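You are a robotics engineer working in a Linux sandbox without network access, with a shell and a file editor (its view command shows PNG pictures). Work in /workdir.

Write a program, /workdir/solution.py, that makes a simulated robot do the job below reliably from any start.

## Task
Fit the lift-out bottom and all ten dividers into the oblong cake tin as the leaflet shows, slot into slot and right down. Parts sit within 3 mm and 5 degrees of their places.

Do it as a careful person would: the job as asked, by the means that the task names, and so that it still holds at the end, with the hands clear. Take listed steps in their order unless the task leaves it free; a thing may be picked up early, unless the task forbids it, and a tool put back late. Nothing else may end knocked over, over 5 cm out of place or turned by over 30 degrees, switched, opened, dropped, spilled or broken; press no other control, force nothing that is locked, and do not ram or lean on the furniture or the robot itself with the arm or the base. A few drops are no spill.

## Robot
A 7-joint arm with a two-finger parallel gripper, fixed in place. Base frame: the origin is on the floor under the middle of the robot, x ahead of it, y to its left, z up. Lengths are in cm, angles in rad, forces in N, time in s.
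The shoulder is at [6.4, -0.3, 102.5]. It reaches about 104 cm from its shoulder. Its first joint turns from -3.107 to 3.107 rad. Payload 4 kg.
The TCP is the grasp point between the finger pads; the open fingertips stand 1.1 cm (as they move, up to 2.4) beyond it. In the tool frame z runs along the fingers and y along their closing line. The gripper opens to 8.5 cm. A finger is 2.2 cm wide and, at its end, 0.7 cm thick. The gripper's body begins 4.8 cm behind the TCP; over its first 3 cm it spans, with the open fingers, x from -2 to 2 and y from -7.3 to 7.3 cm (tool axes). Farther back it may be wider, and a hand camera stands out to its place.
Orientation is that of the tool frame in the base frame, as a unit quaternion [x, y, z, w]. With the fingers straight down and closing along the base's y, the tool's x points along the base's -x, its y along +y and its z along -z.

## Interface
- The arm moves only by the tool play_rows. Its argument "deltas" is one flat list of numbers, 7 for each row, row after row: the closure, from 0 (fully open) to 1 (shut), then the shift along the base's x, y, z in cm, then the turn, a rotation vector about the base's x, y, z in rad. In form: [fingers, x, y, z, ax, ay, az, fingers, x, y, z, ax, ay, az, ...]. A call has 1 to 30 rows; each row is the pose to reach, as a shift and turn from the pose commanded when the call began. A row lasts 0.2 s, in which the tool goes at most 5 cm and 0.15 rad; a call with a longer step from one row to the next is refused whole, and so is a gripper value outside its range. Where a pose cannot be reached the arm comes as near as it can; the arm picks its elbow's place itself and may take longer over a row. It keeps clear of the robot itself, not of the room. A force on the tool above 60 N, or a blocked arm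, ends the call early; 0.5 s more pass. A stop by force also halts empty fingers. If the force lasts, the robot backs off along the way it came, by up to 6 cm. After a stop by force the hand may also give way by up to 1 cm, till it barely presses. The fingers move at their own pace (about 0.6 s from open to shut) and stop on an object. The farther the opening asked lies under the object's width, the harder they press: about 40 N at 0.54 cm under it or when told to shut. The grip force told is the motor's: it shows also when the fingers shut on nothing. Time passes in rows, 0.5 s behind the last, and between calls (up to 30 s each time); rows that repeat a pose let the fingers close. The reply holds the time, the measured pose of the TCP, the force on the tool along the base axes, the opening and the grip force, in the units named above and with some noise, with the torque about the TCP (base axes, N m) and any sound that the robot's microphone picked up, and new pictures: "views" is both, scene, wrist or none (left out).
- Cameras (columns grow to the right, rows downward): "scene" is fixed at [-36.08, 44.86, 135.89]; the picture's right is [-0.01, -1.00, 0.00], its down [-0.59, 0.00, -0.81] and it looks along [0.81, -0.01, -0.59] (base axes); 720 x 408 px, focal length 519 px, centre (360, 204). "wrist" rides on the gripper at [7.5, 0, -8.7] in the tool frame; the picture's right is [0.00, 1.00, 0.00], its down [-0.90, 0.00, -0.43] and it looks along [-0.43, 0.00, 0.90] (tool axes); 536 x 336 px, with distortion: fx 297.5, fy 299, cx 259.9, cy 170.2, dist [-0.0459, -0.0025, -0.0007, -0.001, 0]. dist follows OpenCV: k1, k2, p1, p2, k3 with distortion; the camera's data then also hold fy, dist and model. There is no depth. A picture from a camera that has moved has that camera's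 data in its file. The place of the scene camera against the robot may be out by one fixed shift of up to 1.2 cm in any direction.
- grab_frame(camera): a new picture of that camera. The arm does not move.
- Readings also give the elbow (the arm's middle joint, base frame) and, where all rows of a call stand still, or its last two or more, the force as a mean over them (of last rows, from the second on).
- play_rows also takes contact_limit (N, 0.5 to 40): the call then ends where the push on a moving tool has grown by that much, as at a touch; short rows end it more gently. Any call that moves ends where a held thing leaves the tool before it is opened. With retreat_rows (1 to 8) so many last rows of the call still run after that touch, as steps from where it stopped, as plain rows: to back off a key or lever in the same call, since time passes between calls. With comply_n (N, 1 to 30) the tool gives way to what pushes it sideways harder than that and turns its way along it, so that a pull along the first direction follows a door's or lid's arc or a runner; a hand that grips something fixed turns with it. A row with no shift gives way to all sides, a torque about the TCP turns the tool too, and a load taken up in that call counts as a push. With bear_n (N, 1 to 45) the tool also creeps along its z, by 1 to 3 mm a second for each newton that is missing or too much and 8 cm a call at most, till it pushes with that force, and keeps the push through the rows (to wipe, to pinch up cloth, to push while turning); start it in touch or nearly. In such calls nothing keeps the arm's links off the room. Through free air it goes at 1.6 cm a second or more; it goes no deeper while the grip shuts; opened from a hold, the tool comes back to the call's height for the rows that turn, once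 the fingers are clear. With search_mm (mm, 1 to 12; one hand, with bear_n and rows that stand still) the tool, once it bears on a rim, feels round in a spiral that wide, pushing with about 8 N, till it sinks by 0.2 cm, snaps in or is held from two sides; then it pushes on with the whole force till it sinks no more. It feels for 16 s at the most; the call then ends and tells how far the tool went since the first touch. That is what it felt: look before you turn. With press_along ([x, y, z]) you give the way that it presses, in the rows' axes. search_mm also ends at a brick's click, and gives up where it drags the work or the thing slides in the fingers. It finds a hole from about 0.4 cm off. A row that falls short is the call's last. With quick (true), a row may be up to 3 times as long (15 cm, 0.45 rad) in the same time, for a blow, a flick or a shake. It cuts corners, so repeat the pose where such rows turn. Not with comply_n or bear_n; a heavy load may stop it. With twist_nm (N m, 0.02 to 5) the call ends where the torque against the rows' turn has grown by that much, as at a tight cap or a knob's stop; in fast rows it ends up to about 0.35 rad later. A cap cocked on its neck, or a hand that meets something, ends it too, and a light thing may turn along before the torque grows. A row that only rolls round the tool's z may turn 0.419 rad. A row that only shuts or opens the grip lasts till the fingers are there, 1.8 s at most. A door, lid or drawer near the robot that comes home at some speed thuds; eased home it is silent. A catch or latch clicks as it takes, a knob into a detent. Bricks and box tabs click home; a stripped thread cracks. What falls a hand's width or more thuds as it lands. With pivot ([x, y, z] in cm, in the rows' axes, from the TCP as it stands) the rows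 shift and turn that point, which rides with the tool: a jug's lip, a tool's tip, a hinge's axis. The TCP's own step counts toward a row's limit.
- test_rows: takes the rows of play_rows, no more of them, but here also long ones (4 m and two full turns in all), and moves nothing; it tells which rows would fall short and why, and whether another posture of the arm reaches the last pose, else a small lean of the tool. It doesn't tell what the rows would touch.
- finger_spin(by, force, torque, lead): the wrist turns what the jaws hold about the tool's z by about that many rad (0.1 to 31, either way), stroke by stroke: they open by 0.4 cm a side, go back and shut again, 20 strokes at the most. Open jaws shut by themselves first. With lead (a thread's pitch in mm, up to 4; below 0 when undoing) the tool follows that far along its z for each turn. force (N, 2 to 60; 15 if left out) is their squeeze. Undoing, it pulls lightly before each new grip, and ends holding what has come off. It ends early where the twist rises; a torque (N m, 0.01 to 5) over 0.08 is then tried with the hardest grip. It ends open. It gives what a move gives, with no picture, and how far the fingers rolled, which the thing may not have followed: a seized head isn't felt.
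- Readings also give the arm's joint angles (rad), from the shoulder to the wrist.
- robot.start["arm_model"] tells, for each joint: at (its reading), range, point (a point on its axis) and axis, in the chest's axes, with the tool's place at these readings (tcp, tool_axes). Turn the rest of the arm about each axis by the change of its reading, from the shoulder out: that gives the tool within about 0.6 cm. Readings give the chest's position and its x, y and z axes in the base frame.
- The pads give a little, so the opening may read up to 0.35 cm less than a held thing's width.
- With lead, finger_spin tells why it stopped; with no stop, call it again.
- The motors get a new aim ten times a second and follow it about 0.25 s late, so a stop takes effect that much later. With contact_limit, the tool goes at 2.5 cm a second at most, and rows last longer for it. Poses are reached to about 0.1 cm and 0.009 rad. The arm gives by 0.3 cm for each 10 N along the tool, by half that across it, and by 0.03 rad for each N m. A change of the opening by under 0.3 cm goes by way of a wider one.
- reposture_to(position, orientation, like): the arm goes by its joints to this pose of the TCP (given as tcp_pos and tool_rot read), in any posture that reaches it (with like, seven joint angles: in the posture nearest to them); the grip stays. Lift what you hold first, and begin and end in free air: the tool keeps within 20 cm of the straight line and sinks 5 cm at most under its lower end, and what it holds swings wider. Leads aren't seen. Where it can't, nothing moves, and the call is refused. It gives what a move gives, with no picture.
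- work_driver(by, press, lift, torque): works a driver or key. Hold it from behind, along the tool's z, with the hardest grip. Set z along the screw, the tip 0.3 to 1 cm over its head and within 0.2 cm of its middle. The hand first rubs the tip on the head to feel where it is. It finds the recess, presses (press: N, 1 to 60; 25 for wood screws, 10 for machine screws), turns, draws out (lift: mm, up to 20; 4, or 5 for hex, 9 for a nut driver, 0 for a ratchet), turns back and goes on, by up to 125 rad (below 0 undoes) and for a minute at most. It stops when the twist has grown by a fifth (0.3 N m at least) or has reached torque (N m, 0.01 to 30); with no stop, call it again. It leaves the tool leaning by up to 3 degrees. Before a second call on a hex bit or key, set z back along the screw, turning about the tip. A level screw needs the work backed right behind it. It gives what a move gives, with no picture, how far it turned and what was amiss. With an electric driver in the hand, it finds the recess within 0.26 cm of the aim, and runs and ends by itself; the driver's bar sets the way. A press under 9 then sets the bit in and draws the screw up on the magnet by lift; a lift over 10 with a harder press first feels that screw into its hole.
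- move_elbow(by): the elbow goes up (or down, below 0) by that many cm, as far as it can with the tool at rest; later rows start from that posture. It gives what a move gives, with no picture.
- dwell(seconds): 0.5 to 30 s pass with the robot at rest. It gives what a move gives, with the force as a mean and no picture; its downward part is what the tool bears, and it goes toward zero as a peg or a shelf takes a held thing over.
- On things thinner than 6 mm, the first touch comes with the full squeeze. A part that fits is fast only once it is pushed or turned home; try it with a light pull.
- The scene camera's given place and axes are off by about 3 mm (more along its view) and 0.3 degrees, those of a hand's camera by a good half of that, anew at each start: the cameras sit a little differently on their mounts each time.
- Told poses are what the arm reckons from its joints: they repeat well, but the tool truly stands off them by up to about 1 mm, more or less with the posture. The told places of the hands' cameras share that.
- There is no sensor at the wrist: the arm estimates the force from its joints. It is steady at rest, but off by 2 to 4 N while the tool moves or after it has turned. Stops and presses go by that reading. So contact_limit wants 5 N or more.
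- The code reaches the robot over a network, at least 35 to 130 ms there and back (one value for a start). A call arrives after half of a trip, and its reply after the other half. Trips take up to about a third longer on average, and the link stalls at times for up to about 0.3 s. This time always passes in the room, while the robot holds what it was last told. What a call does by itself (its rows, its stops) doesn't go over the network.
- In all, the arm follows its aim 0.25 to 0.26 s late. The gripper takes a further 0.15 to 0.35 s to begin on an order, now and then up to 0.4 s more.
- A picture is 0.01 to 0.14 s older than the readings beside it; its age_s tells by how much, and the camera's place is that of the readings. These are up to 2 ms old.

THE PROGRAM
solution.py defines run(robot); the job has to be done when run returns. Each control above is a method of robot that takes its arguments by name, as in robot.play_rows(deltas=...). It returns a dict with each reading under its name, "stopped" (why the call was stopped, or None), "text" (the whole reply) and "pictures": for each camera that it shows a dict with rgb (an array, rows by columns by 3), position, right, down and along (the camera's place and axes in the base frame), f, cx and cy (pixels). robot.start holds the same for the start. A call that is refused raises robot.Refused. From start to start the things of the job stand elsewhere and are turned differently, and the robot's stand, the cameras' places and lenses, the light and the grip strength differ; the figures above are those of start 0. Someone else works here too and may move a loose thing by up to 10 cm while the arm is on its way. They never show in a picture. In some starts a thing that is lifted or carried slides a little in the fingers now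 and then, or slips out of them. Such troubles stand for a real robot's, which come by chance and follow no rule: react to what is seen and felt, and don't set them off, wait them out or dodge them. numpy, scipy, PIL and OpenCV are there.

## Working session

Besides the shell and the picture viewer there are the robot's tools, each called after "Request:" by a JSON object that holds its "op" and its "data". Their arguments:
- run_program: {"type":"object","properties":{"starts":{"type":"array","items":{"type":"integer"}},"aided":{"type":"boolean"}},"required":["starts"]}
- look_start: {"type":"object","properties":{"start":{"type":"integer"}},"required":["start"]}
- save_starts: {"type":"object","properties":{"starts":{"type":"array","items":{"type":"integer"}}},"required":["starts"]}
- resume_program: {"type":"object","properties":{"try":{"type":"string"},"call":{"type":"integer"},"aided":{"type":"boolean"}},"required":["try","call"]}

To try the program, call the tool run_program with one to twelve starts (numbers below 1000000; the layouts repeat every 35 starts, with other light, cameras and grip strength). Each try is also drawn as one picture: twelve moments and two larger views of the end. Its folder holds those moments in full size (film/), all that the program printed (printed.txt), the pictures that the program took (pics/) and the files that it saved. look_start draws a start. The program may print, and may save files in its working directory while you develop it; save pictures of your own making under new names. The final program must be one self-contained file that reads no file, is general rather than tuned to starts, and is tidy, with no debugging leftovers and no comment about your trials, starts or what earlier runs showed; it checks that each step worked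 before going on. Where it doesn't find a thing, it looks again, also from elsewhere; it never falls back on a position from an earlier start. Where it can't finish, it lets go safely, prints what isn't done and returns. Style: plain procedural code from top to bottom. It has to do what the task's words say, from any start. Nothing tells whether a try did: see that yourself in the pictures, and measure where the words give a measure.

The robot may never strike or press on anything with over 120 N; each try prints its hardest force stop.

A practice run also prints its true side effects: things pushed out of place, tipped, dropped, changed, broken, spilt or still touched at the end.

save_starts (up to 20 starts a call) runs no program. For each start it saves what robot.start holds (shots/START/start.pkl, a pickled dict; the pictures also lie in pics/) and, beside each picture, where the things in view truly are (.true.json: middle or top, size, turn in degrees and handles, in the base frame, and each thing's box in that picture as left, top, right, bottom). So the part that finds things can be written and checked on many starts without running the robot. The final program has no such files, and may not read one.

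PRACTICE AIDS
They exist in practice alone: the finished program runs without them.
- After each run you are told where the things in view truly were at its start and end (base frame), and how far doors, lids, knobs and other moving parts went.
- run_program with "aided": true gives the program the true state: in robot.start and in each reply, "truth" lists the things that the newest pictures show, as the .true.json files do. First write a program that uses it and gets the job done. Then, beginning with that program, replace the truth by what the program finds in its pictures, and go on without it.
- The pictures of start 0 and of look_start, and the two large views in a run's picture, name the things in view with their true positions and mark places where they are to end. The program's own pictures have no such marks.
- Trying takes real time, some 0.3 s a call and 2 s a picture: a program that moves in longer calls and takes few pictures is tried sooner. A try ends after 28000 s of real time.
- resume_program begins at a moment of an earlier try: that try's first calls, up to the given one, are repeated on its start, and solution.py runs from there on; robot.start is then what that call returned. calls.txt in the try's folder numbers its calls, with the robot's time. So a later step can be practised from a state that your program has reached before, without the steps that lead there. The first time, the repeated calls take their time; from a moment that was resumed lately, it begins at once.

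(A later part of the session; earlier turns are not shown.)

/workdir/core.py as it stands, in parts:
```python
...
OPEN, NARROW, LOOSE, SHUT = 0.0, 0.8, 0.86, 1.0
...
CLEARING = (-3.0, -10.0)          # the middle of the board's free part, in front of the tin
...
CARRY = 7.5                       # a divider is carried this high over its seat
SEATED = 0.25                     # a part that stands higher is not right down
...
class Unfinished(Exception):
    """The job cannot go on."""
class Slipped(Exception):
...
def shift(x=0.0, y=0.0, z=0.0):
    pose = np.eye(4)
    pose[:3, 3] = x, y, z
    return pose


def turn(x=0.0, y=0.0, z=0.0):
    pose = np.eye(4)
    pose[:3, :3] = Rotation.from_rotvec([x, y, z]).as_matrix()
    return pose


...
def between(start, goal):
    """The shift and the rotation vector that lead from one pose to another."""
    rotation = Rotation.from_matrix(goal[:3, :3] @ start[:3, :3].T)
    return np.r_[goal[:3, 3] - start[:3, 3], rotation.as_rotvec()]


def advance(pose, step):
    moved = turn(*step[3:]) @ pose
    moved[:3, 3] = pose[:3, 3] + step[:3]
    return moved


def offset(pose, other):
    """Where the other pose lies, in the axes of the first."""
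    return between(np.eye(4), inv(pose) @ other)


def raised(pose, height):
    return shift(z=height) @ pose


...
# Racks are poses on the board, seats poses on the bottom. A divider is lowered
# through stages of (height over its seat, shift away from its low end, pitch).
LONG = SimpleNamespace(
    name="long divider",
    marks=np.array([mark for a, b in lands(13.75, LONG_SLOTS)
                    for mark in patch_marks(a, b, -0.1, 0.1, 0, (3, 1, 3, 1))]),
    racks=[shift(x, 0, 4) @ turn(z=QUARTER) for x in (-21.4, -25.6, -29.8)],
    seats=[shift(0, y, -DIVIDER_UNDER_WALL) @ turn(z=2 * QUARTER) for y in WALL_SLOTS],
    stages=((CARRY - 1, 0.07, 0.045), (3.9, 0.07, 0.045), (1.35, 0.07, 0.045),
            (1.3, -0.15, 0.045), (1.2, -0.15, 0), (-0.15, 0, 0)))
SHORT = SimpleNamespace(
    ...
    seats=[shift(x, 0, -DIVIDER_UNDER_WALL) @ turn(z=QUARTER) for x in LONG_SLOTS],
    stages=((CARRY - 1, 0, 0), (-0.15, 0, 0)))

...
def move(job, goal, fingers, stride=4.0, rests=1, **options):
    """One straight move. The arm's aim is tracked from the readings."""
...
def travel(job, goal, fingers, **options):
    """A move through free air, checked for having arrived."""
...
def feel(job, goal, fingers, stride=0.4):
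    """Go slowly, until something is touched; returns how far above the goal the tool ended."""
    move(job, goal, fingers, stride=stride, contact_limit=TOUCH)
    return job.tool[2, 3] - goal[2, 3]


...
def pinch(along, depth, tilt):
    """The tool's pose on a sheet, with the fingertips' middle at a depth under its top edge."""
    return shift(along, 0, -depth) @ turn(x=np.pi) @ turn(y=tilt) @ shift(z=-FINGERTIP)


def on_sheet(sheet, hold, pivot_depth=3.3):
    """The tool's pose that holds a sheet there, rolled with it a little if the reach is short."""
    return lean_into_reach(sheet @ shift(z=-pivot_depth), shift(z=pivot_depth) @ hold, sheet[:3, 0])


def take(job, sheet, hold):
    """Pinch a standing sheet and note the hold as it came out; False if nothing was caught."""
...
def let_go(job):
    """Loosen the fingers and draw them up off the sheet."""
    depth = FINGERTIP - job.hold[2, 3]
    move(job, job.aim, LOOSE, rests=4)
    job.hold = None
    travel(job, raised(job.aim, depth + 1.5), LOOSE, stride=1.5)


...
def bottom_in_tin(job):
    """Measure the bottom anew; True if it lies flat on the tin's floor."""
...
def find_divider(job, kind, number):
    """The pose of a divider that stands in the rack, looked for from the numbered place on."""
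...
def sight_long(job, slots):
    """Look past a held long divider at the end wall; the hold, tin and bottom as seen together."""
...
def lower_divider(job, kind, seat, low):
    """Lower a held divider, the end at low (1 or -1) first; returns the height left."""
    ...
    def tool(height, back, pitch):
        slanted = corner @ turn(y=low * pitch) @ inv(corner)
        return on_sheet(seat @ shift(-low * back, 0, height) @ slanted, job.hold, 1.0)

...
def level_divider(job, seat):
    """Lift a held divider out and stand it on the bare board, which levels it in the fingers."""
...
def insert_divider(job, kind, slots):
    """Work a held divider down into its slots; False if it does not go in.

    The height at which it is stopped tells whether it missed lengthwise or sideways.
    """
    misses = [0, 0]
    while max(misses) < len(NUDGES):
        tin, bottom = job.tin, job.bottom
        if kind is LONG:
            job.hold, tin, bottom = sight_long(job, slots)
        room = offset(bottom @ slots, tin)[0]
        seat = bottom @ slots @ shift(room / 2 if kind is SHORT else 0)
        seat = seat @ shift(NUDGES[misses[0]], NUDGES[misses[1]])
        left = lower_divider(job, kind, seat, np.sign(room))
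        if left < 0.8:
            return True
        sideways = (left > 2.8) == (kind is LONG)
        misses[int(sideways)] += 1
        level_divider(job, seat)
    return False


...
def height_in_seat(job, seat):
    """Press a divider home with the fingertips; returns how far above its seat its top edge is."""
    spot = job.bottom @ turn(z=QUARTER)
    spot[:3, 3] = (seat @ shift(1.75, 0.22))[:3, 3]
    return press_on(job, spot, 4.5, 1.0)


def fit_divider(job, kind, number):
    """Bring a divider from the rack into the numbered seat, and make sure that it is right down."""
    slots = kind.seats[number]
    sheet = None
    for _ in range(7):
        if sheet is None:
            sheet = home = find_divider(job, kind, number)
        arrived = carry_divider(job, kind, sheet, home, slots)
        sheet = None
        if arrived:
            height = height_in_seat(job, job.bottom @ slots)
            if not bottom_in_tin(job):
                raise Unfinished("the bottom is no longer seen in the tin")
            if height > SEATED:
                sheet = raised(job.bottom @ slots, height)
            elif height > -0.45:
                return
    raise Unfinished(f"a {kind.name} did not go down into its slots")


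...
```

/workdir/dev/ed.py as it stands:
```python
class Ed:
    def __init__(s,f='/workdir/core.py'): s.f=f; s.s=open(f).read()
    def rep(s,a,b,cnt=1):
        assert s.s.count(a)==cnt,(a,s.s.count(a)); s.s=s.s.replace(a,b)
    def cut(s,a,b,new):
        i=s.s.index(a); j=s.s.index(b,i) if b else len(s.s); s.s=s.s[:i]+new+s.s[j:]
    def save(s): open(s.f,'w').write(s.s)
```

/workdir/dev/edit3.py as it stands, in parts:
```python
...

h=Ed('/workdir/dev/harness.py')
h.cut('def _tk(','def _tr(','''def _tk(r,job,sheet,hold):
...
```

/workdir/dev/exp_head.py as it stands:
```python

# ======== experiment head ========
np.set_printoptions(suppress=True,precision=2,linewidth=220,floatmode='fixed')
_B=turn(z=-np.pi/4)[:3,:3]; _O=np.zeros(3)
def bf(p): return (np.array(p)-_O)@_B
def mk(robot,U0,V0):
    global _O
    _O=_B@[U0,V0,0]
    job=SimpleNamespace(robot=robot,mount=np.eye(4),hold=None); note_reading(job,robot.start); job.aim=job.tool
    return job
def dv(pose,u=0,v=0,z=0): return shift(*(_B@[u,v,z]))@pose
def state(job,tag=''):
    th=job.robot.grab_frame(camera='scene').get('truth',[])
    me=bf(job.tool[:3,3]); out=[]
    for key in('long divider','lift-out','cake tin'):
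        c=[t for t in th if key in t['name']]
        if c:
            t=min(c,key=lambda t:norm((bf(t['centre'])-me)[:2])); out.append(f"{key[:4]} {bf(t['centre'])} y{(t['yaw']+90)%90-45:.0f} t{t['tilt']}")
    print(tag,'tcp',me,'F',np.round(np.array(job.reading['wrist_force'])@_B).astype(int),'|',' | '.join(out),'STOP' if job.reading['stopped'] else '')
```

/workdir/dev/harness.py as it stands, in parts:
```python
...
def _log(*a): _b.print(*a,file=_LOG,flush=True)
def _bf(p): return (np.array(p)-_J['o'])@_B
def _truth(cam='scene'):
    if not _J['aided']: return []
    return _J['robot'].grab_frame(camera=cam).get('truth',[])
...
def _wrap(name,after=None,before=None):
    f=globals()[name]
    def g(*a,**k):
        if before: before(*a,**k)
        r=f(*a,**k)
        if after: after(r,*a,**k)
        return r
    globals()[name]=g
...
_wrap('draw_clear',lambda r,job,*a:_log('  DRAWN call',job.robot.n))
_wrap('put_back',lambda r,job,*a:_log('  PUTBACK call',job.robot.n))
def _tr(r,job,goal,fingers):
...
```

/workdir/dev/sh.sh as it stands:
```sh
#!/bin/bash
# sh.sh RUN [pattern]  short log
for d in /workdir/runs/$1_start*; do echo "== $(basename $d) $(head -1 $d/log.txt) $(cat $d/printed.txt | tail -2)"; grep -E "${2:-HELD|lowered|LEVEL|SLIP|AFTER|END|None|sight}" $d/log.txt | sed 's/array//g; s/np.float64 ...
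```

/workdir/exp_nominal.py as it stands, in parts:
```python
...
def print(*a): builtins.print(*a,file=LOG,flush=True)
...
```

Request:
{"op": "resume_program", "data": {"try": "runs/020_start29", "call": 46, "aided": true}}

```text
start 29: the program ran to its end; ended at 120 s after 9 calls; force stops 0; side effects: none; picture: runs/021_start29/film.png
truly, at the start (base frame, cm): lift-out bottom middle [32.2, 33.6, 77.1], turned -45.0 degrees; long divider middle [20.3, 59.6, 76.2], turned 45.0 degrees; long divider middle [23.3, 56.6, 76.2], turned 45.0 degrees; long divider middle [26.2, 53.7, 76.2], turned 45.0 degrees; short divider middle [48.4, 12.4, 76.2], turned -45.0 degrees; short divider middle [51.6, 15.6, 76.2], turned -45.0 degrees; short divider middle [54.8, 18.7, 76.2], turned -45.0 degrees; short divider middle [58.0, 21.9, 76.2], turned -45.0 degrees; short divider middle [61.2, 25.1, 76.2], turned -45.0 degrees; short divider middle [64.3, 28.3, 76.2], turned -45.0 degrees; short divider middle [67.5, 31.5, 76.2], turned -45.0 degrees; divider board middle [41.4, 38.5, 74.3], turned -45.0 degrees; oblong cake tin middle [45.1, 46.5, 76.4], turned -45.0 degrees; folded maroon t-shirt middle [74.8, 7.9, 76.1], turned -44.0 degrees
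truly, at the end (base frame, cm): lift-out bottom middle [45.2, 46.5, 77.4], turned -45.0 degrees; long divider middle [20.3, 59.6, 76.2], turned 45.0 degrees; long divider middle [23.3, 56.6, 76.2], turned 45.0 degrees; long divider middle [48.0, 49.5, 77.3], turned 135.0 degrees; short divider middle [48.4, 12.4, 76.2], turned -45.0 degrees; short divider middle [51.6, 15.6, 76.2], turned -45.0 degrees; short divider middle [54.8, 18.7, 76.2], turned -45.0 degrees; short divider middle [58.0, 21.9, 76.2], turned -45.0 degrees; short divider middle [61.2, 25.1, 76.2], turned -45.0 degrees; short divider middle [64.3, 28.3, 76.2], turned -45.0 degrees; short divider middle [67.5, 31.5, 76.2], turned -45.0 degrees; oblong cake tin middle [45.0, 46.5, 76.4], turned -45.0 degrees; leaflet middle [63.4, 63.3, 86.3], turned -36.0 degrees; divider board middle [41.4, 38.5, 74.3], turned -45.0 degrees; folded maroon t-shirt middle [74.8, 7.9, 76.1], turned -44.0 degrees; folded grey t-shirt middle [75.1, 8.8, 74.0], turned -46.0 degrees
start tcp [-2.84 12.17 82.46] F [ 1  0 -1] | long [-3.06 12.44 77.30] y0 t3 | lift [-2.92  8.34 77.40] y0 t0 | cake [-3.06  8.20 76.40] y0 t0
```

```bash
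cd /workdir/runs/021_start29 && python3 - <<'E'
from PIL import Image
im=Image.new('RGB',(1600,1000))
for i,n in enumerate(['minus0','minus1','plus0','plus1']):
    a=Image.open(n+'.png'); 
    box=(160,40,360,200) if n[-1]=='0' else ((220,60,420,220))
    im.paste(a.resize((800,500),Image.BICUBIC),(i%2*800,i//2*500))
im.save('/workdir/dev/m.png')
E
```

```text
(no output)
```

View /workdir/dev/m.png

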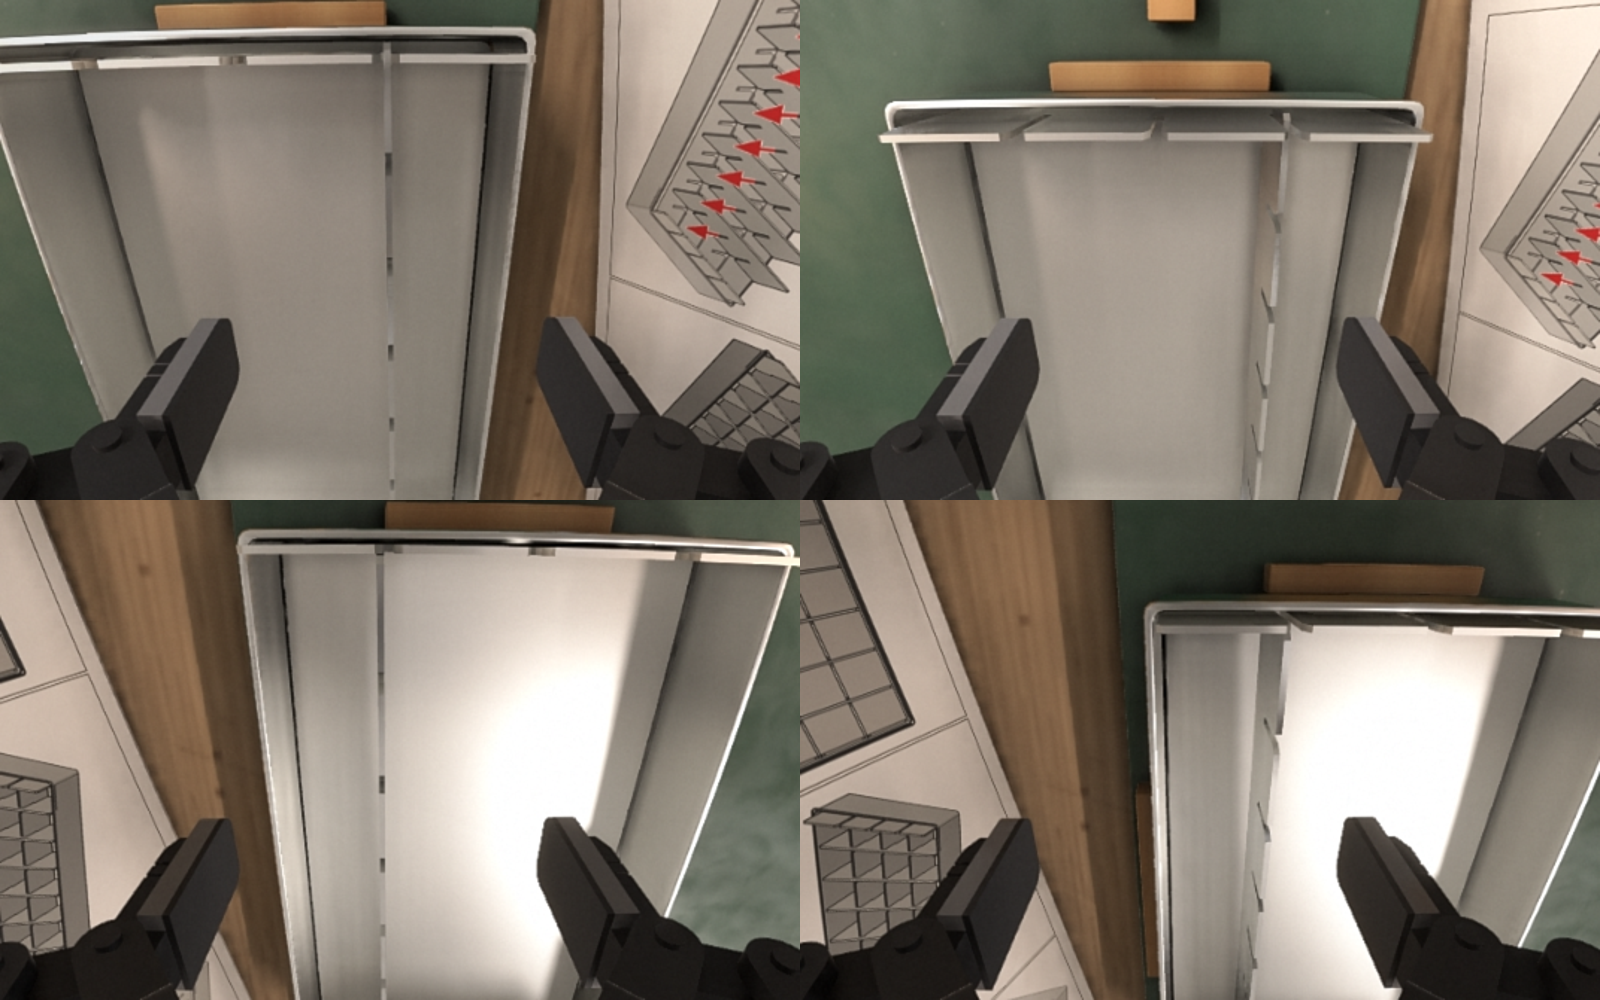

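```bash
cd /workdir && cat > dev/e2.py <<'E'

def run(robot):
    job = mk(robot,2,56.5)
    def tq(): return np.round(np.array(job.reading['wrist_torque'])@_B,2)
    state(job,'start'); print(tq())
    base=job.aim
    for du in (0,-0.1,-0.22,-0.3):
        p=dv(base,u=du,z=-0.05 if du else 0)
        move(job,p,SHUT,rests=3); state(job,f'du {du}')
        for a in (0.025,-0.025,0):
            move(job,advance(p,np.r_[0,0,0,0,0,a]),SHUT,rests=4)
            th=job.robot.grab_frame(camera='scene')['truth']
            l=min([t for t in th if 'long' in t['name']],key=lambda t:norm(bf(t['centre'])-bf(job.tool[:3,3])))
            print('   yaw',a,'got %.3f'%between(p,job.tool)[5],'T',tq(),'long',bf(l['centre']),l['yaw'],l['tilt'])
E
cat core.py dev/exp_head.py dev/e2.py > solution.py
```

```text
(no output)
```

Request:
{"op": "resume_program", "data": {"try": "runs/020_start29", "call": 41, "aided": true}}

```text
start 29: the program ran to its end; ended at 122 s after 33 calls; force stops 0; side effects: long divider is still touched; picture: runs/022_start29/film.png
truly, at the start (base frame, cm): lift-out bottom middle [32.2, 33.6, 77.1], turned -45.0 degrees; long divider middle [20.3, 59.6, 76.2], turned 45.0 degrees; long divider middle [23.3, 56.6, 76.2], turned 45.0 degrees; long divider middle [26.2, 53.7, 76.2], turned 45.0 degrees; short divider middle [48.4, 12.4, 76.2], turned -45.0 degrees; short divider middle [51.6, 15.6, 76.2], turned -45.0 degrees; short divider middle [54.8, 18.7, 76.2], turned -45.0 degrees; short divider middle [58.0, 21.9, 76.2], turned -45.0 degrees; short divider middle [61.2, 25.1, 76.2], turned -45.0 degrees; short divider middle [64.3, 28.3, 76.2], turned -45.0 degrees; short divider middle [67.5, 31.5, 76.2], turned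 -45.0 degrees; divider board middle [41.4, 38.5, 74.3], turned -45.0 degrees; oblong cake tin middle [45.1, 46.5, 76.4], turned -45.0 degrees; folded maroon t-shirt middle [74.8, 7.9, 76.1], turned -44.0 degrees
truly, at the end (base frame, cm): lift-out bottom middle [45.2, 46.6, 77.4], turned -45.0 degrees; long divider middle [20.3, 59.6, 76.2], turned 45.0 degrees; long divider middle [23.3, 56.6, 76.2], turned 45.0 degrees; long divider middle [47.8, 49.5, 78.6], turned 135.0 degrees; short divider middle [48.4, 12.4, 76.2], turned -45.0 degrees; short divider middle [51.6, 15.6, 76.2], turned -45.0 degrees; short divider middle [54.8, 18.7, 76.2], turned -45.0 degrees; short divider middle [58.0, 21.9, 76.2], turned -45.0 degrees; short divider middle [61.2, 25.1, 76.2], turned -45.0 degrees; short divider middle [64.3, 28.3, 76.2], turned -45.0 degrees; short divider middle [67.5, 31.5, 76.2], turned -45.0 degrees; oblong cake tin middle [45.1, 46.6, 76.4], turned -45.0 degrees; divider board middle [41.4, 38.5, 74.3], turned -45.0 degrees; leaflet middle [63.4, 63.3, 86.3], turned -36.0 degrees; wash tray middle [15.7, 77.9, 75.5], turned -45.0 degrees; orange t-shirt middle [24.6, 86.8, 76.0], its own corners (two of the hem, then the upper outer ends) [[26.3, 82.2, 73.6], [25.1, 88.3, 76.1], [24.6, 74.2, 73.6], [32.6, 90.6, 73.5]], the middle of its top edge [12.0, 85.6, 73.7], 20% lying open
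start tcp [-2.86 12.20 81.01] F [-1  0  0] | long [-2.85 12.23 78.70] y0 t3 | lift [-2.92  8.34 77.40] y0 t0 | cake [-3.06  8.20 76.40] y0 t0 
[ 0.01  0.02 -0.07]
du 0 tcp [-2.87 12.21 81.03] F [-1 -1  0] | long [-2.85 12.23 78.70] y0 t3 | lift [-2.92  8.34 77.40] y0 t0 | cake [-3.06  8.20 76.40] y0 t0 
   yaw 0.025 got 0.022 T [ 0.02  0.04 -0.34] long [-2.85 12.23 78.60] 135.0 3
   yaw -0.025 got -0.020 T [0.08 0.21 0.18] long [-2.85 12.23 78.70] 134.0 3
   yaw 0 got -0.003 T [-0.08  0.24  0.07] long [-2.78 12.30 78.60] 135.0 3
du -0.1 tcp [-3.00 12.22 80.94] F [2 0 0] | long [-2.92 12.30 78.60] y0 t3 | lift [-2.92  8.34 77.40] y0 t0 | cake [-3.06  8.20 76.40] y0 t0 
   yaw 0.025 got 0.023 T [ 0.02 -0.02 -0.29] long [-2.92 12.30 78.60] 135.0 3
   yaw -0.025 got -0.018 T [0.11 0.08 0.15] long [-2.99 12.23 78.60] 135.0 3
   yaw 0 got -0.003 T [-0.04  0.23 -0.11] long [-2.85 12.23 78.60] 135.0 3
du -0.22 tcp [-3.03 12.19 80.95] F [ 0  1 -1] | long [-2.99 12.23 78.60] y0 t3 | lift [-2.92  8.34 77.40] y0 t0 | cake [-2.99  8.27 76.40] y0 t0 
   yaw 0.025 got 0.023 T [-0.08  0.05 -0.28] long [-3.06 12.30 78.70] 136.0 3
   yaw -0.025 got -0.018 T [-0.07  0.18  0.19] long [-3.06 12.30 78.60] 135.0 3
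   yaw 0 got -0.003 T [ 0.11  0.18 -0.03] long [-3.06 12.30 78.60] 135.0 3
du -0.3 tcp [-3.11 12.21 80.96] F [ 0 -1 -2] | long [-3.06 12.30 78.60] y0 t3 | lift [-2.92  8.34 77.40] y0 t0 | cake [-2.99  8.27 76.40] y0 t0 
   yaw 0.025 got 0.025 T [-0.01  0.11 -0.31] long [-3.13 12.23 78.60] 136.0 3
   yaw -0.025 got -0.018 T [-0.17  0.14  0.14] long [-3.20 12.30 78.60] 135.0 2
   yaw 0 got -0.000 T [0.01 0.42 0.01] long [-3.20 12.30 78.60] 135.0 2
```

```bash
cd /workdir; cat > dev/e2.py <<'E'

def run(robot):
    job = mk(robot,2,56.5)
    state(job,'start')
    move(job,job.aim,LOOSE,rests=4); state(job,'loose')
    base=dv(job.aim,v=-0.15)
    for v in (0.9,-0.9,0):
        move(job,dv(base,v=v),LOOSE,stride=0.2,contact_limit=15); state(job,f'v {v}')
    travel(job,raised(job.aim,4),LOOSE); state(job,'up')
E
cat core.py dev/exp_head.py dev/e2.py > solution.py
```

```text
(no output)
```

Request:
{"op": "resume_program", "data": {"try": "runs/020_start29", "call": 44, "aided": true}}

```text
start 29: the program ran to its end; ended at 111 s after 11 calls; force stops 0; side effects: none; picture: runs/023_start29/film.png
truly, at the start (base frame, cm): lift-out bottom middle [32.2, 33.6, 77.1], turned -45.0 degrees; long divider middle [20.3, 59.6, 76.2], turned 45.0 degrees; long divider middle [23.3, 56.6, 76.2], turned 45.0 degrees; long divider middle [26.2, 53.7, 76.2], turned 45.0 degrees; short divider middle [48.4, 12.4, 76.2], turned -45.0 degrees; short divider middle [51.6, 15.6, 76.2], turned -45.0 degrees; short divider middle [54.8, 18.7, 76.2], turned -45.0 degrees; short divider middle [58.0, 21.9, 76.2], turned -45.0 degrees; short divider middle [61.2, 25.1, 76.2], turned -45.0 degrees; short divider middle [64.3, 28.3, 76.2], turned -45.0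 degrees; short divider middle [67.5, 31.5, 76.2], turned -45.0 degrees; divider board middle [41.4, 38.5, 74.3], turned -45.0 degrees; oblong cake tin middle [45.1, 46.5, 76.4], turned -45.0 degrees; folded maroon t-shirt middle [74.8, 7.9, 76.1], turned -44.0 degrees
truly, at the end (base frame, cm): lift-out bottom middle [45.0, 46.3, 77.4], turned -45.0 degrees; long divider middle [20.3, 59.6, 76.2], turned 45.0 degrees; long divider middle [23.3, 56.6, 76.2], turned 45.0 degrees; long divider middle [47.7, 49.2, 77.3], turned 135.0 degrees; short divider middle [48.4, 12.4, 76.2], turned -45.0 degrees; short divider middle [51.6, 15.6, 76.2], turned -45.0 degrees; short divider middle [54.8, 18.7, 76.2], turned -45.0 degrees; short divider middle [58.0, 21.9, 76.2], turned -45.0 degrees; short divider middle [61.2, 25.1, 76.2], turned -45.0 degrees; short divider middle [64.3, 28.3, 76.2], turned -45.0 degrees; short divider middle [67.5, 31.5, 76.2], turned -45.0 degrees; oblong cake tin middle [45.0, 46.5, 76.4], turned -45.0 degrees; divider board middle [41.4, 38.5, 74.3], turned -45.0 degrees; leaflet middle [63.4, 63.3, 86.3], turned -36.0 degrees; wash tray middle [15.7, 77.9, 75.5], turned -45.0 degrees; orange t-shirt middle [24.6, 86.8, 76.0], its own corners (two of the hem, then the upper outer ends) [[26.3, 82.2, 73.6], [25.1, 88.3, 76.1], [24.6, 74.2, 73.6], [32.6, 90.6, 73.5]], the middle of its top edge [12.0, 85.6, 73.7], 20% lying open
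start tcp [-2.98 12.32 79.65] F [-1  0  8] | long [-3.06 12.44 77.30] y0 t3 | lift [-2.92  8.34 77.40] y0 t0 | cake [-3.06  8.20 76.40] y0 t0 
loose tcp [-2.98 12.32 79.65] F [2 1 0] | long [-3.06 12.44 77.30] y0 t3 | lift [-2.92  8.34 77.40] y0 t0 | cake [-3.06  8.20 76.40] y0 t0 
v 0.9 tcp [-2.84 12.92 78.93] F [-1 -4  0] | long [-3.06 12.44 77.30] y0 t3 | lift [-2.85  8.41 77.40] y0 t0 | cake [-2.99  8.27 76.40] y0 t0 
v -0.9 tcp [-2.81 11.45 78.97] F [-1  8  1] | long [-3.13 12.09 77.30] y0 t3 | lift [-2.92  8.06 77.40] y0 t0 | cake [-3.06  8.20 76.40] y0 t0 
v 0 tcp [-2.82 12.06 78.89] F [ 1 -1  0] | long [-3.06 12.02 77.30] y0 t3 | lift [-2.92  8.06 77.40] y0 t0 | cake [-3.06  8.20 76.40] y0 t0 
up tcp [-2.83 12.11 82.93] F [ 1 -1 -2] | long [-3.06 12.02 77.30] y0 t3 | lift [-2.92  8.06 77.40] y0 t0 | cake [-3.06  8.20 76.40] y0 t0
```

```bash
cd /workdir && cat > dev/e2.py <<'E'

def run(robot):
    job = mk(robot,2,56.5)
    move(job,job.aim,LOOSE,rests=4)
    base=dv(job.aim,v=-0.15)
    for v in (0.9,1.1,1.3,1.5,0,-0.9,-1.1,-1.3,-1.5,0):
        move(job,dv(base,v=v),LOOSE,stride=0.2,contact_limit=20); state(job,f'v {v} op {job.reading["opening"]}')
    travel(job,raised(job.aim,4),LOOSE); state(job,'up')
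E
cat core.py dev/exp_head.py dev/e2.py > solution.py
```

```text
(no output)
```

Request:
{"op": "resume_program", "data": {"try": "runs/020_start29", "call": 44, "aided": true}}

```text
start 29: the program ran to its end; ended at 119 s after 23 calls; force stops 0; side effects: none; picture: runs/024_start29/film.png
truly, at the start (base frame, cm): lift-out bottom middle [32.2, 33.6, 77.1], turned -45.0 degrees; long divider middle [20.3, 59.6, 76.2], turned 45.0 degrees; long divider middle [23.3, 56.6, 76.2], turned 45.0 degrees; long divider middle [26.2, 53.7, 76.2], turned 45.0 degrees; short divider middle [48.4, 12.4, 76.2], turned -45.0 degrees; short divider middle [51.6, 15.6, 76.2], turned -45.0 degrees; short divider middle [54.8, 18.7, 76.2], turned -45.0 degrees; short divider middle [58.0, 21.9, 76.2], turned -45.0 degrees; short divider middle [61.2, 25.1, 76.2], turned -45.0 degrees; short divider middle [64.3, 28.3, 76.2], turned -45.0 degrees; short divider middle [67.5, 31.5, 76.2], turned -45.0 degrees; divider board middle [41.4, 38.5, 74.3], turned -45.0 degrees; oblong cake tin middle [45.1, 46.5, 76.4], turned -45.0 degrees; folded maroon t-shirt middle [74.8, 7.9, 76.1], turned -44.0 degrees
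truly, at the end (base frame, cm): lift-out bottom middle [45.0, 46.3, 77.4], turned -45.0 degrees; long divider middle [20.3, 59.6, 76.2], turned 45.0 degrees; long divider middle [23.3, 56.6, 76.2], turned 45.0 degrees; long divider middle [47.7, 49.1, 76.7], turned 135.0 degrees; short divider middle [48.4, 12.4, 76.2], turned -45.0 degrees; short divider middle [51.6, 15.6, 76.2], turned -45.0 degrees; short divider middle [54.8, 18.7, 76.2], turned -45.0 degrees; short divider middle [58.0, 21.9, 76.2], turned -45.0 degrees; short divider middle [61.2, 25.1, 76.2], turned -45.0 degrees; short divider middle [64.3, 28.3, 76.2], turned -45.0 degrees; short divider middle [67.5, 31.5, 76.2], turned -45.0 degrees; oblong cake tin middle [45.0, 46.5, 76.4], turned -45.0 degrees; divider board middle [41.4, 38.5, 74.3], turned -45.0 degrees; leaflet middle [63.4, 63.3, 86.3], turned -36.0 degrees; wash tray middle [15.7, 77.9, 75.5], turned -45.0 degrees; orange t-shirt middle [24.6, 86.8, 76.0], its own corners (two of the hem, then the upper outer ends) [[26.3, 82.2, 73.6], [25.1, 88.3, 76.1], [24.6, 74.2, 73.6], [32.6, 90.6, 73.5]], the middle of its top edge [12.0, 85.6, 73.7], 20% lying open
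v 0.9 op 1.25 tcp [-2.83 12.92 78.89] F [-1 -3  0] | long [-3.06 12.44 77.30] y0 t3 | lift [-2.85  8.41 77.40] y0 t0 | cake [-3.06  8.20 76.40] y0 t0 
v 1.1 op 1.25 tcp [-2.82 13.08 78.91] F [-1 -3  1] | long [-3.06 12.58 77.30] y0 t3 | lift [-2.85  8.55 77.40] y0 t0 | cake [-2.99  8.41 76.40] y0 t0 
v 1.3 op 1.29 tcp [-2.81 13.11 78.90] F [ 1 -5  1] | long [-3.06 12.58 77.30] y0 t3 | lift [-2.85  8.55 77.40] y0 t0 | cake [-2.99  8.41 76.40] y0 t0 
v 1.5 op 1.32 tcp [-2.82 13.16 78.88] F [ 0 -7  3] | long [-3.06 12.58 77.30] y0 t3 | lift [-2.85  8.55 77.40] y0 t0 | cake [-2.99  8.41 76.40] y0 t0 
v 0 op 1.19 tcp [-2.82 12.10 78.86] F [-1  2 -1] | long [-2.99 12.66 77.30] y0 t3 | lift [-2.85  8.55 77.40] y0 t0 | cake [-2.99  8.41 76.40] y0 t0 
v -0.9 op 1.32 tcp [-2.83 11.50 78.95] F [0 6 0] | long [-3.06 12.16 77.30] y0 t2 | lift [-2.92  8.06 77.40] y0 t0 | cake [-3.06  8.20 76.40] y0 t0 
v -1.1 op 1.35 tcp [-2.89 11.38 78.96] F [-1  9  0] | long [-3.13 12.09 77.30] y1 t3 | lift [-2.92  8.06 77.40] y0 t0 | cake [-3.06  8.20 76.40] y0 t0 
v -1.3 op 1.39 tcp [-2.88 11.30 78.96] F [-1 12 -2] | long [-3.06 12.02 77.30] y1 t3 | lift [-2.92  8.06 77.40] y0 t0 | cake [-3.06  8.20 76.40] y0 t0 
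v -1.5 op 1.45 tcp [-2.86 11.23 79.06] F [-2 12 -3] | long [-3.13 11.95 77.40] y0 t3 | lift [-2.92  8.06 77.50] y0 t1 | cake [-3.06  8.20 76.50] y0 t1 
v 0 op 1.19 tcp [-2.83 12.06 78.88] F [ 0 -1  1] | long [-2.99 11.95 76.70] y0 t0 | lift [-2.92  8.06 77.40] y0 t0 | cake [-3.06  8.20 76.40] y0 t0 
up tcp [-2.82 12.03 82.91] F [0 1 1] | long [-2.99 11.95 76.70] y0 t0 | lift [-2.92  8.06 77.40] y0 t0 | cake [-3.06  8.20 76.40] y0 t0
```

```bash
cd /workdir && cat > dev/edit4.py <<'E'
import sys; sys.path.insert(0,'/workdir/dev')
from ed import Ed
e=Ed()
e.rep('''    stages=((CARRY - 1, 0.07, 0.045), (3.9, 0.07, 0.045), (1.35, 0.07, 0.045),
            (1.3, -0.15, 0.045), (1.2, -0.15, 0), (-0.15, 0, 0)))''','''    stages=((CARRY - 1, 0.05, 0.045), (3.9, 0.05, 0.045), (1.35, 0.05, 0.045),
            (1.4, 0.05, 0.023), (1.35, -0.11, 0.023), (1.15, -0.11, 0), (-0.15, 0, 0)),
    stands=1.6)''')
e.rep('''    stages=((CARRY - 1, 0, 0), (-0.15, 0, 0)))''','''    stages=((CARRY - 1, 0, 0), (-0.15, 0, 0)),
    stands=0.8)''')
e.rep('''# through stages of (height over its seat, shift away from its low end, pitch).
''','''# through stages of (height over its seat, shift away from its low end, pitch),
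# and is let go once it is so low that it stands in its slots.
''')
e.rep("if left < 0.8:","if left < kind.stands:")
e.rep('''def fit_divider(''','''def rock_ends(job, seat):
    """Push each end of a long divider to and fro: a tab wedged beside its slot springs in."""
    for along in (11.5, -11.5):
        tool = on_sheet(seat, pinch(along, 1.0, 0), 1.0)
        travel(job, raised(tool, 4.5), NARROW, rests=3)
        if feel(job, tool, NARROW) < 0.3:
            for side in (2.0, -2.0, 0.0):
                move(job, advance(tool, np.r_[side * seat[:3, 1], 0, 0, 0]), NARROW, stride=0.2,
                     contact_limit=9)
        travel(job, raised(tool, 4.5), NARROW, stride=1.5)


def fit_divider(''')
e.rep('''            height = height_in_seat(job, job.bottom @ slots)
''','''            height = height_in_seat(job, job.bottom @ slots)
            if height > SEATED and kind is LONG:
                rock_ends(job, job.bottom @ slots)
                height = height_in_seat(job, job.bottom @ slots)
''')
e.save()
h=Ed('/workdir/dev/harness.py')
h.rep("_wrap('put_back'","_wrap('rock_ends',lambda r,job,*a:_log('  ROCKED call',job.robot.n))\n_wrap('put_back'")
h.save()
E
python3 dev/edit4.py; cat > dev/e3.py <<'E'

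OLD=((CARRY - 1, 0.07, 0.045), (3.9, 0.07, 0.045), (1.35, 0.07, 0.045),(1.3, -0.15, 0.045), (1.2, -0.15, 0), (-0.15, 0, 0))
NEW=LONG.stages
def fit_divider(job,kind,number):
    slots=kind.seats[0]
    sheet=find_divider(job,kind,0)
    def tr():
        th=_truth(); me=_bf(job.tool[:3,3])
        l=min([t for t in th if 'long' in t['name']],key=lambda t:norm(_bf(t['centre'])-me)); b=[t for t in th if 'bottom' in t['name']]
        return l['centre'][2],l['tilt'],(round(float((_bf(l['centre'])-_bf(b[0]['centre']))[1]),2),b[0]['centre'][2]) if b else None
    cases=[(n,dx,dy) for dx,dy in ((0.08,0.12),(-0.08,-0.12),(0.15,-0.12),(-0.15,0.12),(0.15,0.15),(-0.22,0),(0.22,0.12)) for n in ('new','old')]
    for name,dx,dy in cases:
        kind.stages=NEW if name=='new' else OLD
        for _ in range(4):
            try:
                if job.hold is None: assert take(job,sheet,pinch(0,2.0,0))
                travel(job, on_sheet(raised(sheet, 2), job.hold), SHUT, stride=1.0)
                travel(job, on_sheet(raised(sheet, 8), job.hold), SHUT, stride=1.5)
                job.hold,tin,bottom=sight_long(job,slots)
                break
            except Slipped:
                _log('CASE slip'); travel(job,raised(job.aim,3),LOOSE)
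        if tin is job.tin: _log('CASE no sight',tr())
        low=np.sign(offset(bottom@slots,tin)[0]) or 1
        left=lower_divider(job,kind,bottom@slots@shift(low*dx,dy),low)
        msg=f'CASE {name} dx {dx} dy {dy} left {left:.2f} F {job.reading["wrist_force"][2]:.0f}'
        if left>1.6:
            _log(msg,tr(),'HIGH'); level_divider(job,bottom@slots); sheet=job.board@shift(*CLEARING,5.5)@turn(z=np.pi); continue
        let_go(job); h=height_in_seat(job,job.bottom@slots); msg+=f' h {h:.2f} {tr()}'
        if h>SEATED:
            rock_ends(job,job.bottom@slots); h=height_in_seat(job,job.bottom@slots); msg+=f' ROCK h {h:.2f} {tr()}'
        _log(msg)
        if not bottom_in_tin(job): raise Unfinished('bottom out')
        sheet=raised(job.bottom@slots,max(h,0))
    raise Unfinished('experiment over')
E
cat core.py dev/harness.py dev/e3.py > solution.py; python3 -m py_compile solution.py
```

```text
(no output)
```

Request:
{"op": "run_program", "data": {"starts": [29,30,1,12], "aided": true}}

```text
start 29: the program crashed; ended at 558 s after 266 calls; force stops 0; side effects: none; picture: runs/025_start29/film.png
truly, at the start (base frame, cm): lift-out bottom middle [32.2, 33.6, 77.1], turned -45.0 degrees; long divider middle [20.3, 59.6, 76.2], turned 45.0 degrees; long divider middle [23.3, 56.6, 76.2], turned 45.0 degrees; long divider middle [26.2, 53.7, 76.2], turned 45.0 degrees; short divider middle [48.4, 12.4, 76.2], turned -45.0 degrees; short divider middle [51.6, 15.6, 76.2], turned -45.0 degrees; short divider middle [54.8, 18.7, 76.2], turned -45.0 degrees; short divider middle [58.0, 21.9, 76.2], turned -45.0 degrees; short divider middle [61.2, 25.1, 76.2], turned -45.0 degrees; short divider middle [64.3, 28.3, 76.2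], turned -45.0 degrees; short divider middle [67.5, 31.5, 76.2], turned -45.0 degrees; divider board middle [41.4, 38.5, 74.3], turned -45.0 degrees; oblong cake tin middle [45.1, 46.5, 76.4], turned -45.0 degrees; folded maroon t-shirt middle [74.8, 7.9, 76.1], turned -44.0 degrees
truly, at the end (base frame, cm): lift-out bottom middle [45.2, 46.7, 77.4], turned -45.0 degrees; long divider middle [20.3, 59.6, 76.2], turned 45.0 degrees; long divider middle [23.3, 56.6, 76.2], turned 45.0 degrees; long divider middle [46.0, 47.9, 76.7], turned 124.0 degrees; short divider middle [48.4, 12.4, 76.2], turned -45.0 degrees; short divider middle [51.6, 15.6, 76.2], turned -45.0 degrees; short divider middle [54.8, 18.7, 76.2], turned -45.0 degrees; short divider middle [58.0, 21.9, 76.2], turned -45.0 degrees; short divider middle [61.2, 25.1, 76.2], turned -45.0 degrees; short divider middle [64.3, 28.3, 76.2], turned -45.0 degrees; short divider middle [67.5, 31.5, 76.2], turned -45.0 degrees; oblong cake tin middle [45.1, 46.6, 76.4], turned -45.0 degrees; divider board middle [41.4, 38.5, 74.3], turned -45.0 degrees; leaflet middle [63.4, 63.3, 86.3], turned -36.0 degrees; wash tray middle [15.7, 77.9, 75.5], turned -45.0 degrees; orange t-shirt middle [24.6, 86.8, 76.0], its own corners (two of the hem, then the upper outer ends) [[26.3, 82.2, 73.6], [25.1, 88.3, 76.1], [24.6, 74.2, 73.6], [32.6, 90.6, 73.5]], the middle of its top edge [12.0, 85.6, 73.7], 20% lying open
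Traceback (most recent call last):
  File "solution.py", line 853, in run
    _run(rob)
    ~~~~^^^^^
  File "solution.py", line 762, in run
    fit_divider(job, kind, number)
    ~~~~~~~~~~~^^^^^^^^^^^^^^^^^^^
  File "solution.py", line 871, in fit_divider
    if job.hold is None: assert take(job,sheet,pinch(0,2.0,0))
                                ~~~~^^^^^^^^^^^^^^^^^^^^^^^^^^
AssertionError

start 30: the program crashed; ended at 631 s after 292 calls; force stops 0; side effects: none; picture: runs/025_start30/film.png
truly, at the start (base frame, cm): lift-out bottom middle [42.8, 37.1, 77.1], turned -45.0 degrees; long divider middle [30.9, 63.1, 76.2], turned 45.0 degrees; long divider middle [33.9, 60.2, 76.2], turned 45.0 degrees; long divider middle [36.8, 57.2, 76.2], turned 45.0 degrees; short divider middle [59.0, 15.9, 76.2], turned -45.0 degrees; short divider middle [62.2, 19.1, 76.2], turned -45.0 degrees; short divider middle [65.4, 22.3, 76.2], turned -45.0 degrees; short divider middle [68.6, 25.5, 76.2], turned -45.0 degrees; short divider middle [71.8, 28.6, 76.2], turned -45.0 degrees; short divider middle [75.0, 31.8, 76.2], turned -45.0 degrees; short divider middle [78.1, 35.0, 76.2], turned -45.0 degrees; divider board middle [52.0, 42.1, 74.3], turned -45.0 degrees; oblong cake tin middle [55.7, 50.1, 76.4], turned -45.0 degrees
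truly, at the end (base frame, cm): lift-out bottom middle [55.6, 49.9, 77.4], turned -46.0 degrees; long divider middle [30.9, 63.1, 76.2], turned 45.0 degrees; long divider middle [33.9, 60.2, 76.2], turned 45.0 degrees; long divider middle [54.8, 48.0, 76.7], turned 158.0 degrees; short divider middle [59.0, 15.9, 76.2], turned -45.0 degrees; short divider middle [62.2, 19.1, 76.2], turned -45.0 degrees; short divider middle [65.4, 22.3, 76.2], turned -45.0 degrees; short divider middle [68.6, 25.4, 76.2], turned -45.0 degrees; short divider middle [71.8, 28.6, 76.2], turned -45.0 degrees; short divider middle [74.9, 31.8, 76.2], turned -45.0 degrees; short divider middle [78.1, 35.0, 76.2], turned -45.0 degrees; oblong cake tin middle [55.7, 50.0, 76.4], turned -46.0 degrees; divider board middle [52.0, 42.1, 74.3], turned -45.0 degrees; leaflet middle [69.4, 71.2, 86.3], turned -49.0 degrees; wash tray middle [26.3, 81.5, 75.5], turned -45.0 degrees
Traceback (most recent call last):
  File "solution.py", line 853, in run
    _run(rob)
    ~~~~^^^^^
  File "solution.py", line 762, in run
    fit_divider(job, kind, number)
    ~~~~~~~~~~~^^^^^^^^^^^^^^^^^^^
  File "solution.py", line 871, in fit_divider
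    if job.hold is None: assert take(job,sheet,pinch(0,2.0,0))
                                ~~~~^^^^^^^^^^^^^^^^^^^^^^^^^^
AssertionError

start 1: the program ran to its end; ended at 760 s after 365 calls; force stops 0; side effects: none; picture: runs/025_start1/film.png
truly, at the start (base frame, cm): lift-out bottom middle [39.2, 33.6, 77.1], turned -45.0 degrees; long divider middle [27.4, 59.6, 76.2], turned 45.0 degrees; long divider middle [30.3, 56.6, 76.2], turned 45.0 degrees; long divider middle [33.3, 53.7, 76.2], turned 45.0 degrees; short divider middle [55.5, 12.4, 76.2], turned -45.0 degrees; short divider middle [58.7, 15.6, 76.2], turned -45.0 degrees; short divider middle [61.9, 18.7, 76.2], turned -45.0 degrees; short divider middle [65.1, 21.9, 76.2], turned -45.0 degrees; short divider middle [68.2, 25.1, 76.2], turned -45.0 degrees; short divider middle [71.4, 28.3, 76.2], turned -45.0 degrees; short divider middle [74.6, 31.5, 76.2], turned -45.0 degrees; divider board middle [48.4, 38.5, 74.3], turned -45.0 degrees; oblong cake tin middle [52.2, 46.5, 76.4], turned -45.0 degrees
truly, at the end (base frame, cm): lift-out bottom middle [52.4, 46.5, 77.4], turned -44.0 degrees; long divider middle [27.4, 59.6, 76.2], turned 45.0 degrees; long divider middle [30.3, 56.6, 76.2], turned 45.0 degrees; long divider middle [55.1, 49.4, 76.7], turned 136.0 degrees; short divider middle [55.5, 12.4, 76.2], turned -45.0 degrees; short divider middle [58.7, 15.6, 76.2], turned -45.0 degrees; short divider middle [61.9, 18.7, 76.2], turned -45.0 degrees; short divider middle [65.1, 21.9, 76.2], turned -45.0 degrees; short divider middle [68.2, 25.1, 76.2], turned -45.0 degrees; short divider middle [71.4, 28.3, 76.2], turned -45.0 degrees; short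 divider middle [74.6, 31.5, 76.2], turned -45.0 degrees; oblong cake tin middle [52.3, 46.5, 76.4], turned -45.0 degrees; divider board middle [48.4, 38.5, 74.3], turned -45.0 degrees; leaflet middle [66.1, 69.0, 86.3], turned -38.0 degrees
Not finished: experiment over. Still to be fitted: 3 x long divider, 7 x short divider.

start 12: the program crashed; ended at 474 s after 217 calls; force stops 0; side effects: none; picture: runs/025_start12/film.png
truly, at the start (base frame, cm): lift-out bottom middle [39.2, 40.7, 77.1], turned -45.0 degrees; long divider middle [27.4, 66.7, 76.2], turned 45.0 degrees; long divider middle [30.3, 63.7, 76.2], turned 45.0 degrees; long divider middle [33.3, 60.7, 76.2], turned 45.0 degrees; short divider middle [55.5, 19.4, 76.2], turned -45.0 degrees; short divider middle [58.7, 22.6, 76.2], turned -45.0 degrees; short divider middle [61.9, 25.8, 76.2], turned -45.0 degrees; short divider middle [65.1, 29.0, 76.2], turned -45.0 degrees; short divider middle [68.2, 32.2, 76.2], turned -45.0 degrees; short divider middle [71.4, 35.4, 76.2], turned -45.0 degrees; short divider middle [74.6, 38.5, 76.2], turned -45.0 degrees
truly, at the end (base frame, cm): lift-out bottom middle [52.2, 53.6, 77.4], turned -47.0 degrees; long divider middle [27.3, 66.7, 76.2], turned 45.0 degrees; long divider middle [30.3, 63.7, 76.2], turned 45.0 degrees; long divider middle [51.7, 51.6, 76.7], turned 157.0 degrees; short divider middle [55.5, 19.4, 76.2], turned -45.0 degrees; short divider middle [58.7, 22.6, 76.2], turned -45.0 degrees; short divider middle [61.9, 25.8, 76.2], turned -45.0 degrees; short divider middle [65.0, 29.0, 76.2], turned -45.0 degrees; short divider middle [68.2, 32.2, 76.2], turned -45.0 degrees; short divider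 middle [71.4, 35.3, 76.2], turned -45.0 degrees; short divider middle [74.6, 38.5, 76.2], turned -45.0 degrees; oblong cake tin middle [52.2, 53.6, 76.4], turned -46.0 degrees; divider board middle [48.4, 45.6, 74.3], turned -45.0 degrees; leaflet middle [76.6, 65.6, 86.3], turned -42.0 degrees; wash tray middle [22.8, 85.0, 75.5], turned -45.0 degrees
Traceback (most recent call last):
  File "solution.py", line 853, in run
    _run(rob)
    ~~~~^^^^^
  File "solution.py", line 762, in run
    fit_divider(job, kind, number)
    ~~~~~~~~~~~^^^^^^^^^^^^^^^^^^^
  File "solution.py", line 871, in fit_divider
    if job.hold is None: assert take(job,sheet,pinch(0,2.0,0))
                                ~~~~^^^^^^^^^^^^^^^^^^^^^^^^^^
AssertionError
```

```bash
cd /workdir && dev/sh.sh 025 CASE
```

```text
== 025_start1 STAND 7 61.5 Not finished: experiment over. Still to be fitted: 3 x long divider, 7 x short divider.
CASE new dx 0.08 dy 0.12 left 0.03 F 3 h 0.02 (76.7, 0, (3.89, 77.4))
CASE old dx 0.08 dy 0.12 left 0.02 F 2 h 0.02 (76.7, 0, (3.89, 77.4))
CASE new dx -0.08 dy -0.12 left 0.04 F 2 h 0.01 (76.7, 0, (4.03, 77.4))
CASE old dx -0.08 dy -0.12 left 0.02 F 4 h 0.03 (76.7, 0, (3.96, 77.4))
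CASE new dx 0.15 dy -0.12 left 0.05 F 2 h 0.04 (76.7, 0, (3.82, 77.4))
CASE old dx 0.15 dy -0.12 left 0.04 F 4 h 0.02 (76.7, 0, (3.96, 77.4))
CASE new dx -0.15 dy 0.12 left 0.03 F 4 h 0.01 (76.7, 0, (4.03, 77.4))
CASE old dx -0.15 dy 0.12 left 0.03 F 3 h 0.02 (76.7, 0, (3.89, 77.4))
CASE new dx 0.15 dy 0.15 left 0.04 F 0 h -0.00 (76.7, 0, (3.82, 77.4))
CASE old dx 0.15 dy 0.15 left 0.95 F -0 h 1.07 (77.6, 4, (3.82, 77.4)) ROCK h 0.02 (76.7, 0, (3.89, 77.4))
CASE new dx -0.22 dy 0 left 0.02 F 1 h 0.01 (76.7, 0, (3.89, 77.4))
CASE old dx -0.22 dy 0 left -0.02 F 2 h 0.03 (76.7, 0, (3.89, 77.4))
CASE new dx 0.22 dy 0.12 left 0.98 F 1 h 1.07 (77.6, 4, (3.89, 77.4)) ROCK h 0.01 (76.7, 0, (3.96, 77.4))
CASE old dx 0.22 dy 0.12 left 0.96 F 2 h 0.84 (77.6, 4, (3.89, 77.4)) ROCK h 0.02 (76.7, 0, (3.96, 77.4))
== 025_start12 STAND 2 66.5                                 ~~~~^^^^^^^^^^^^^^^^^^^^^^^^^^
AssertionError
CASE new dx 0.08 dy 0.12 left -0.01 F 1 h -0.09 (76.7, 0, (3.89, 77.4))
CASE old dx 0.08 dy 0.12 left -0.02 F 0 h -0.09 (76.7, 0, (3.96, 77.4))
CASE new dx -0.08 dy -0.12 left -0.07 F 1 h -0.10 (76.7, 0, (4.03, 77.4))
CASE old dx -0.08 dy -0.12 left 1.13 F -1 h 0.77 (77.7, 4, (3.96, 77.4)) ROCK h -0.06 (76.7, 0, (3.89, 77.4))
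CASE new dx 0.15 dy -0.12 left -0.03 F 4 h -0.06 (76.7, 2, (3.89, 77.4))
CASE old dx 0.15 dy -0.12 left -0.05 F 2 h -0.07 (76.7, 2, (4.03, 77.4))
CASE new dx -0.15 dy 0.12 left 0.97 F 2 h 0.82 (77.7, 4, (3.75, 77.4)) ROCK h -1.11 (76.4, 0, (0.0, 77.4))
== 025_start29 STAND 2 56.5                                 ~~~~^^^^^^^^^^^^^^^^^^^^^^^^^^
AssertionError
CASE new dx 0.08 dy 0.12 left 0.04 F 3 h -0.02 (76.7, 0, (3.82, 77.4))
CASE old dx 0.08 dy 0.12 left 0.01 F 2 h -0.01 (76.7, 0, (3.89, 77.4))
CASE new dx -0.08 dy -0.12 left -0.02 F 4 h -0.02 (76.7, 0, (3.89, 77.4))
CASE old dx -0.08 dy -0.12 left -0.01 F 3 h -0.01 (76.7, 0, (3.96, 77.4))
CASE new dx 0.15 dy -0.12 left 0.02 F 3 h -0.01 (76.7, 0, (3.96, 77.4))
CASE old dx 0.15 dy -0.12 left 0.02 F 3 h -0.00 (76.7, 0, (3.89, 77.4))
CASE new dx -0.15 dy 0.12 left 1.01 F 2 h 1.13 (77.7, 4, (3.82, 77.4)) ROCK h 1.12 (77.7, 4, (3.96, 77.4))
CASE old dx -0.15 dy 0.12 left 1.12 F 0 h 1.12 (77.7, 4, (3.82, 77.4)) ROCK h 1.12 (77.7, 4, (3.96, 77.4))
CASE new dx 0.15 dy 0.15 left 1.11 F 0 h 1.09 (77.7, 4, (3.82, 77.4)) ROCK h -0.99 (76.7, 2, (1.63, 77.4))
== 025_start30 STAND 7 66.5                                 ~~~~^^^^^^^^^^^^^^^^^^^^^^^^^^
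AssertionError
CASE new dx 0.08 dy 0.12 left -0.14 F 0 h -0.09 (76.7, 0, (3.96, 77.4))
CASE old dx 0.08 dy 0.12 left -0.00 F 3 h -0.08 (76.7, 0, (3.89, 77.4))
CASE new dx -0.08 dy -0.12 left 3.98 F 1 (81.3, 6, (4.17, 77.4)) HIGH
CASE old dx -0.08 dy -0.12 left 1.29 F -0 h 0.76 (77.7, 4, (4.03, 77.4)) ROCK h 0.72 (77.7, 4, (4.03, 77.4))
CASE new dx 0.15 dy -0.12 left 0.63 F 1 h 0.66 (77.6, 4, (3.96, 77.4)) ROCK h -0.13 (76.7, 1, (4.03, 77.4))
CASE old dx 0.15 dy -0.12 left 0.01 F -1 h -0.14 (76.7, 1, (3.96, 77.4))
CASE new dx -0.15 dy 0.12 left 0.99 F 1 h 0.78 (77.7, 4, (3.96, 77.4)) ROCK h 0.72 (77.7, 4, (4.03, 77.4))
CASE old dx -0.15 dy 0.12 left 0.77 F 0 h 0.73 (77.7, 4, (4.03, 77.4)) ROCK h 0.71 (77.7, 4, (4.03, 77.4))
CASE new dx 0.15 dy 0.15 left 0.73 F 0 h 0.71 (77.7, 4, (3.89, 77.4)) ROCK h -1.05 (76.4, 0, (0.14, 77.4))
```

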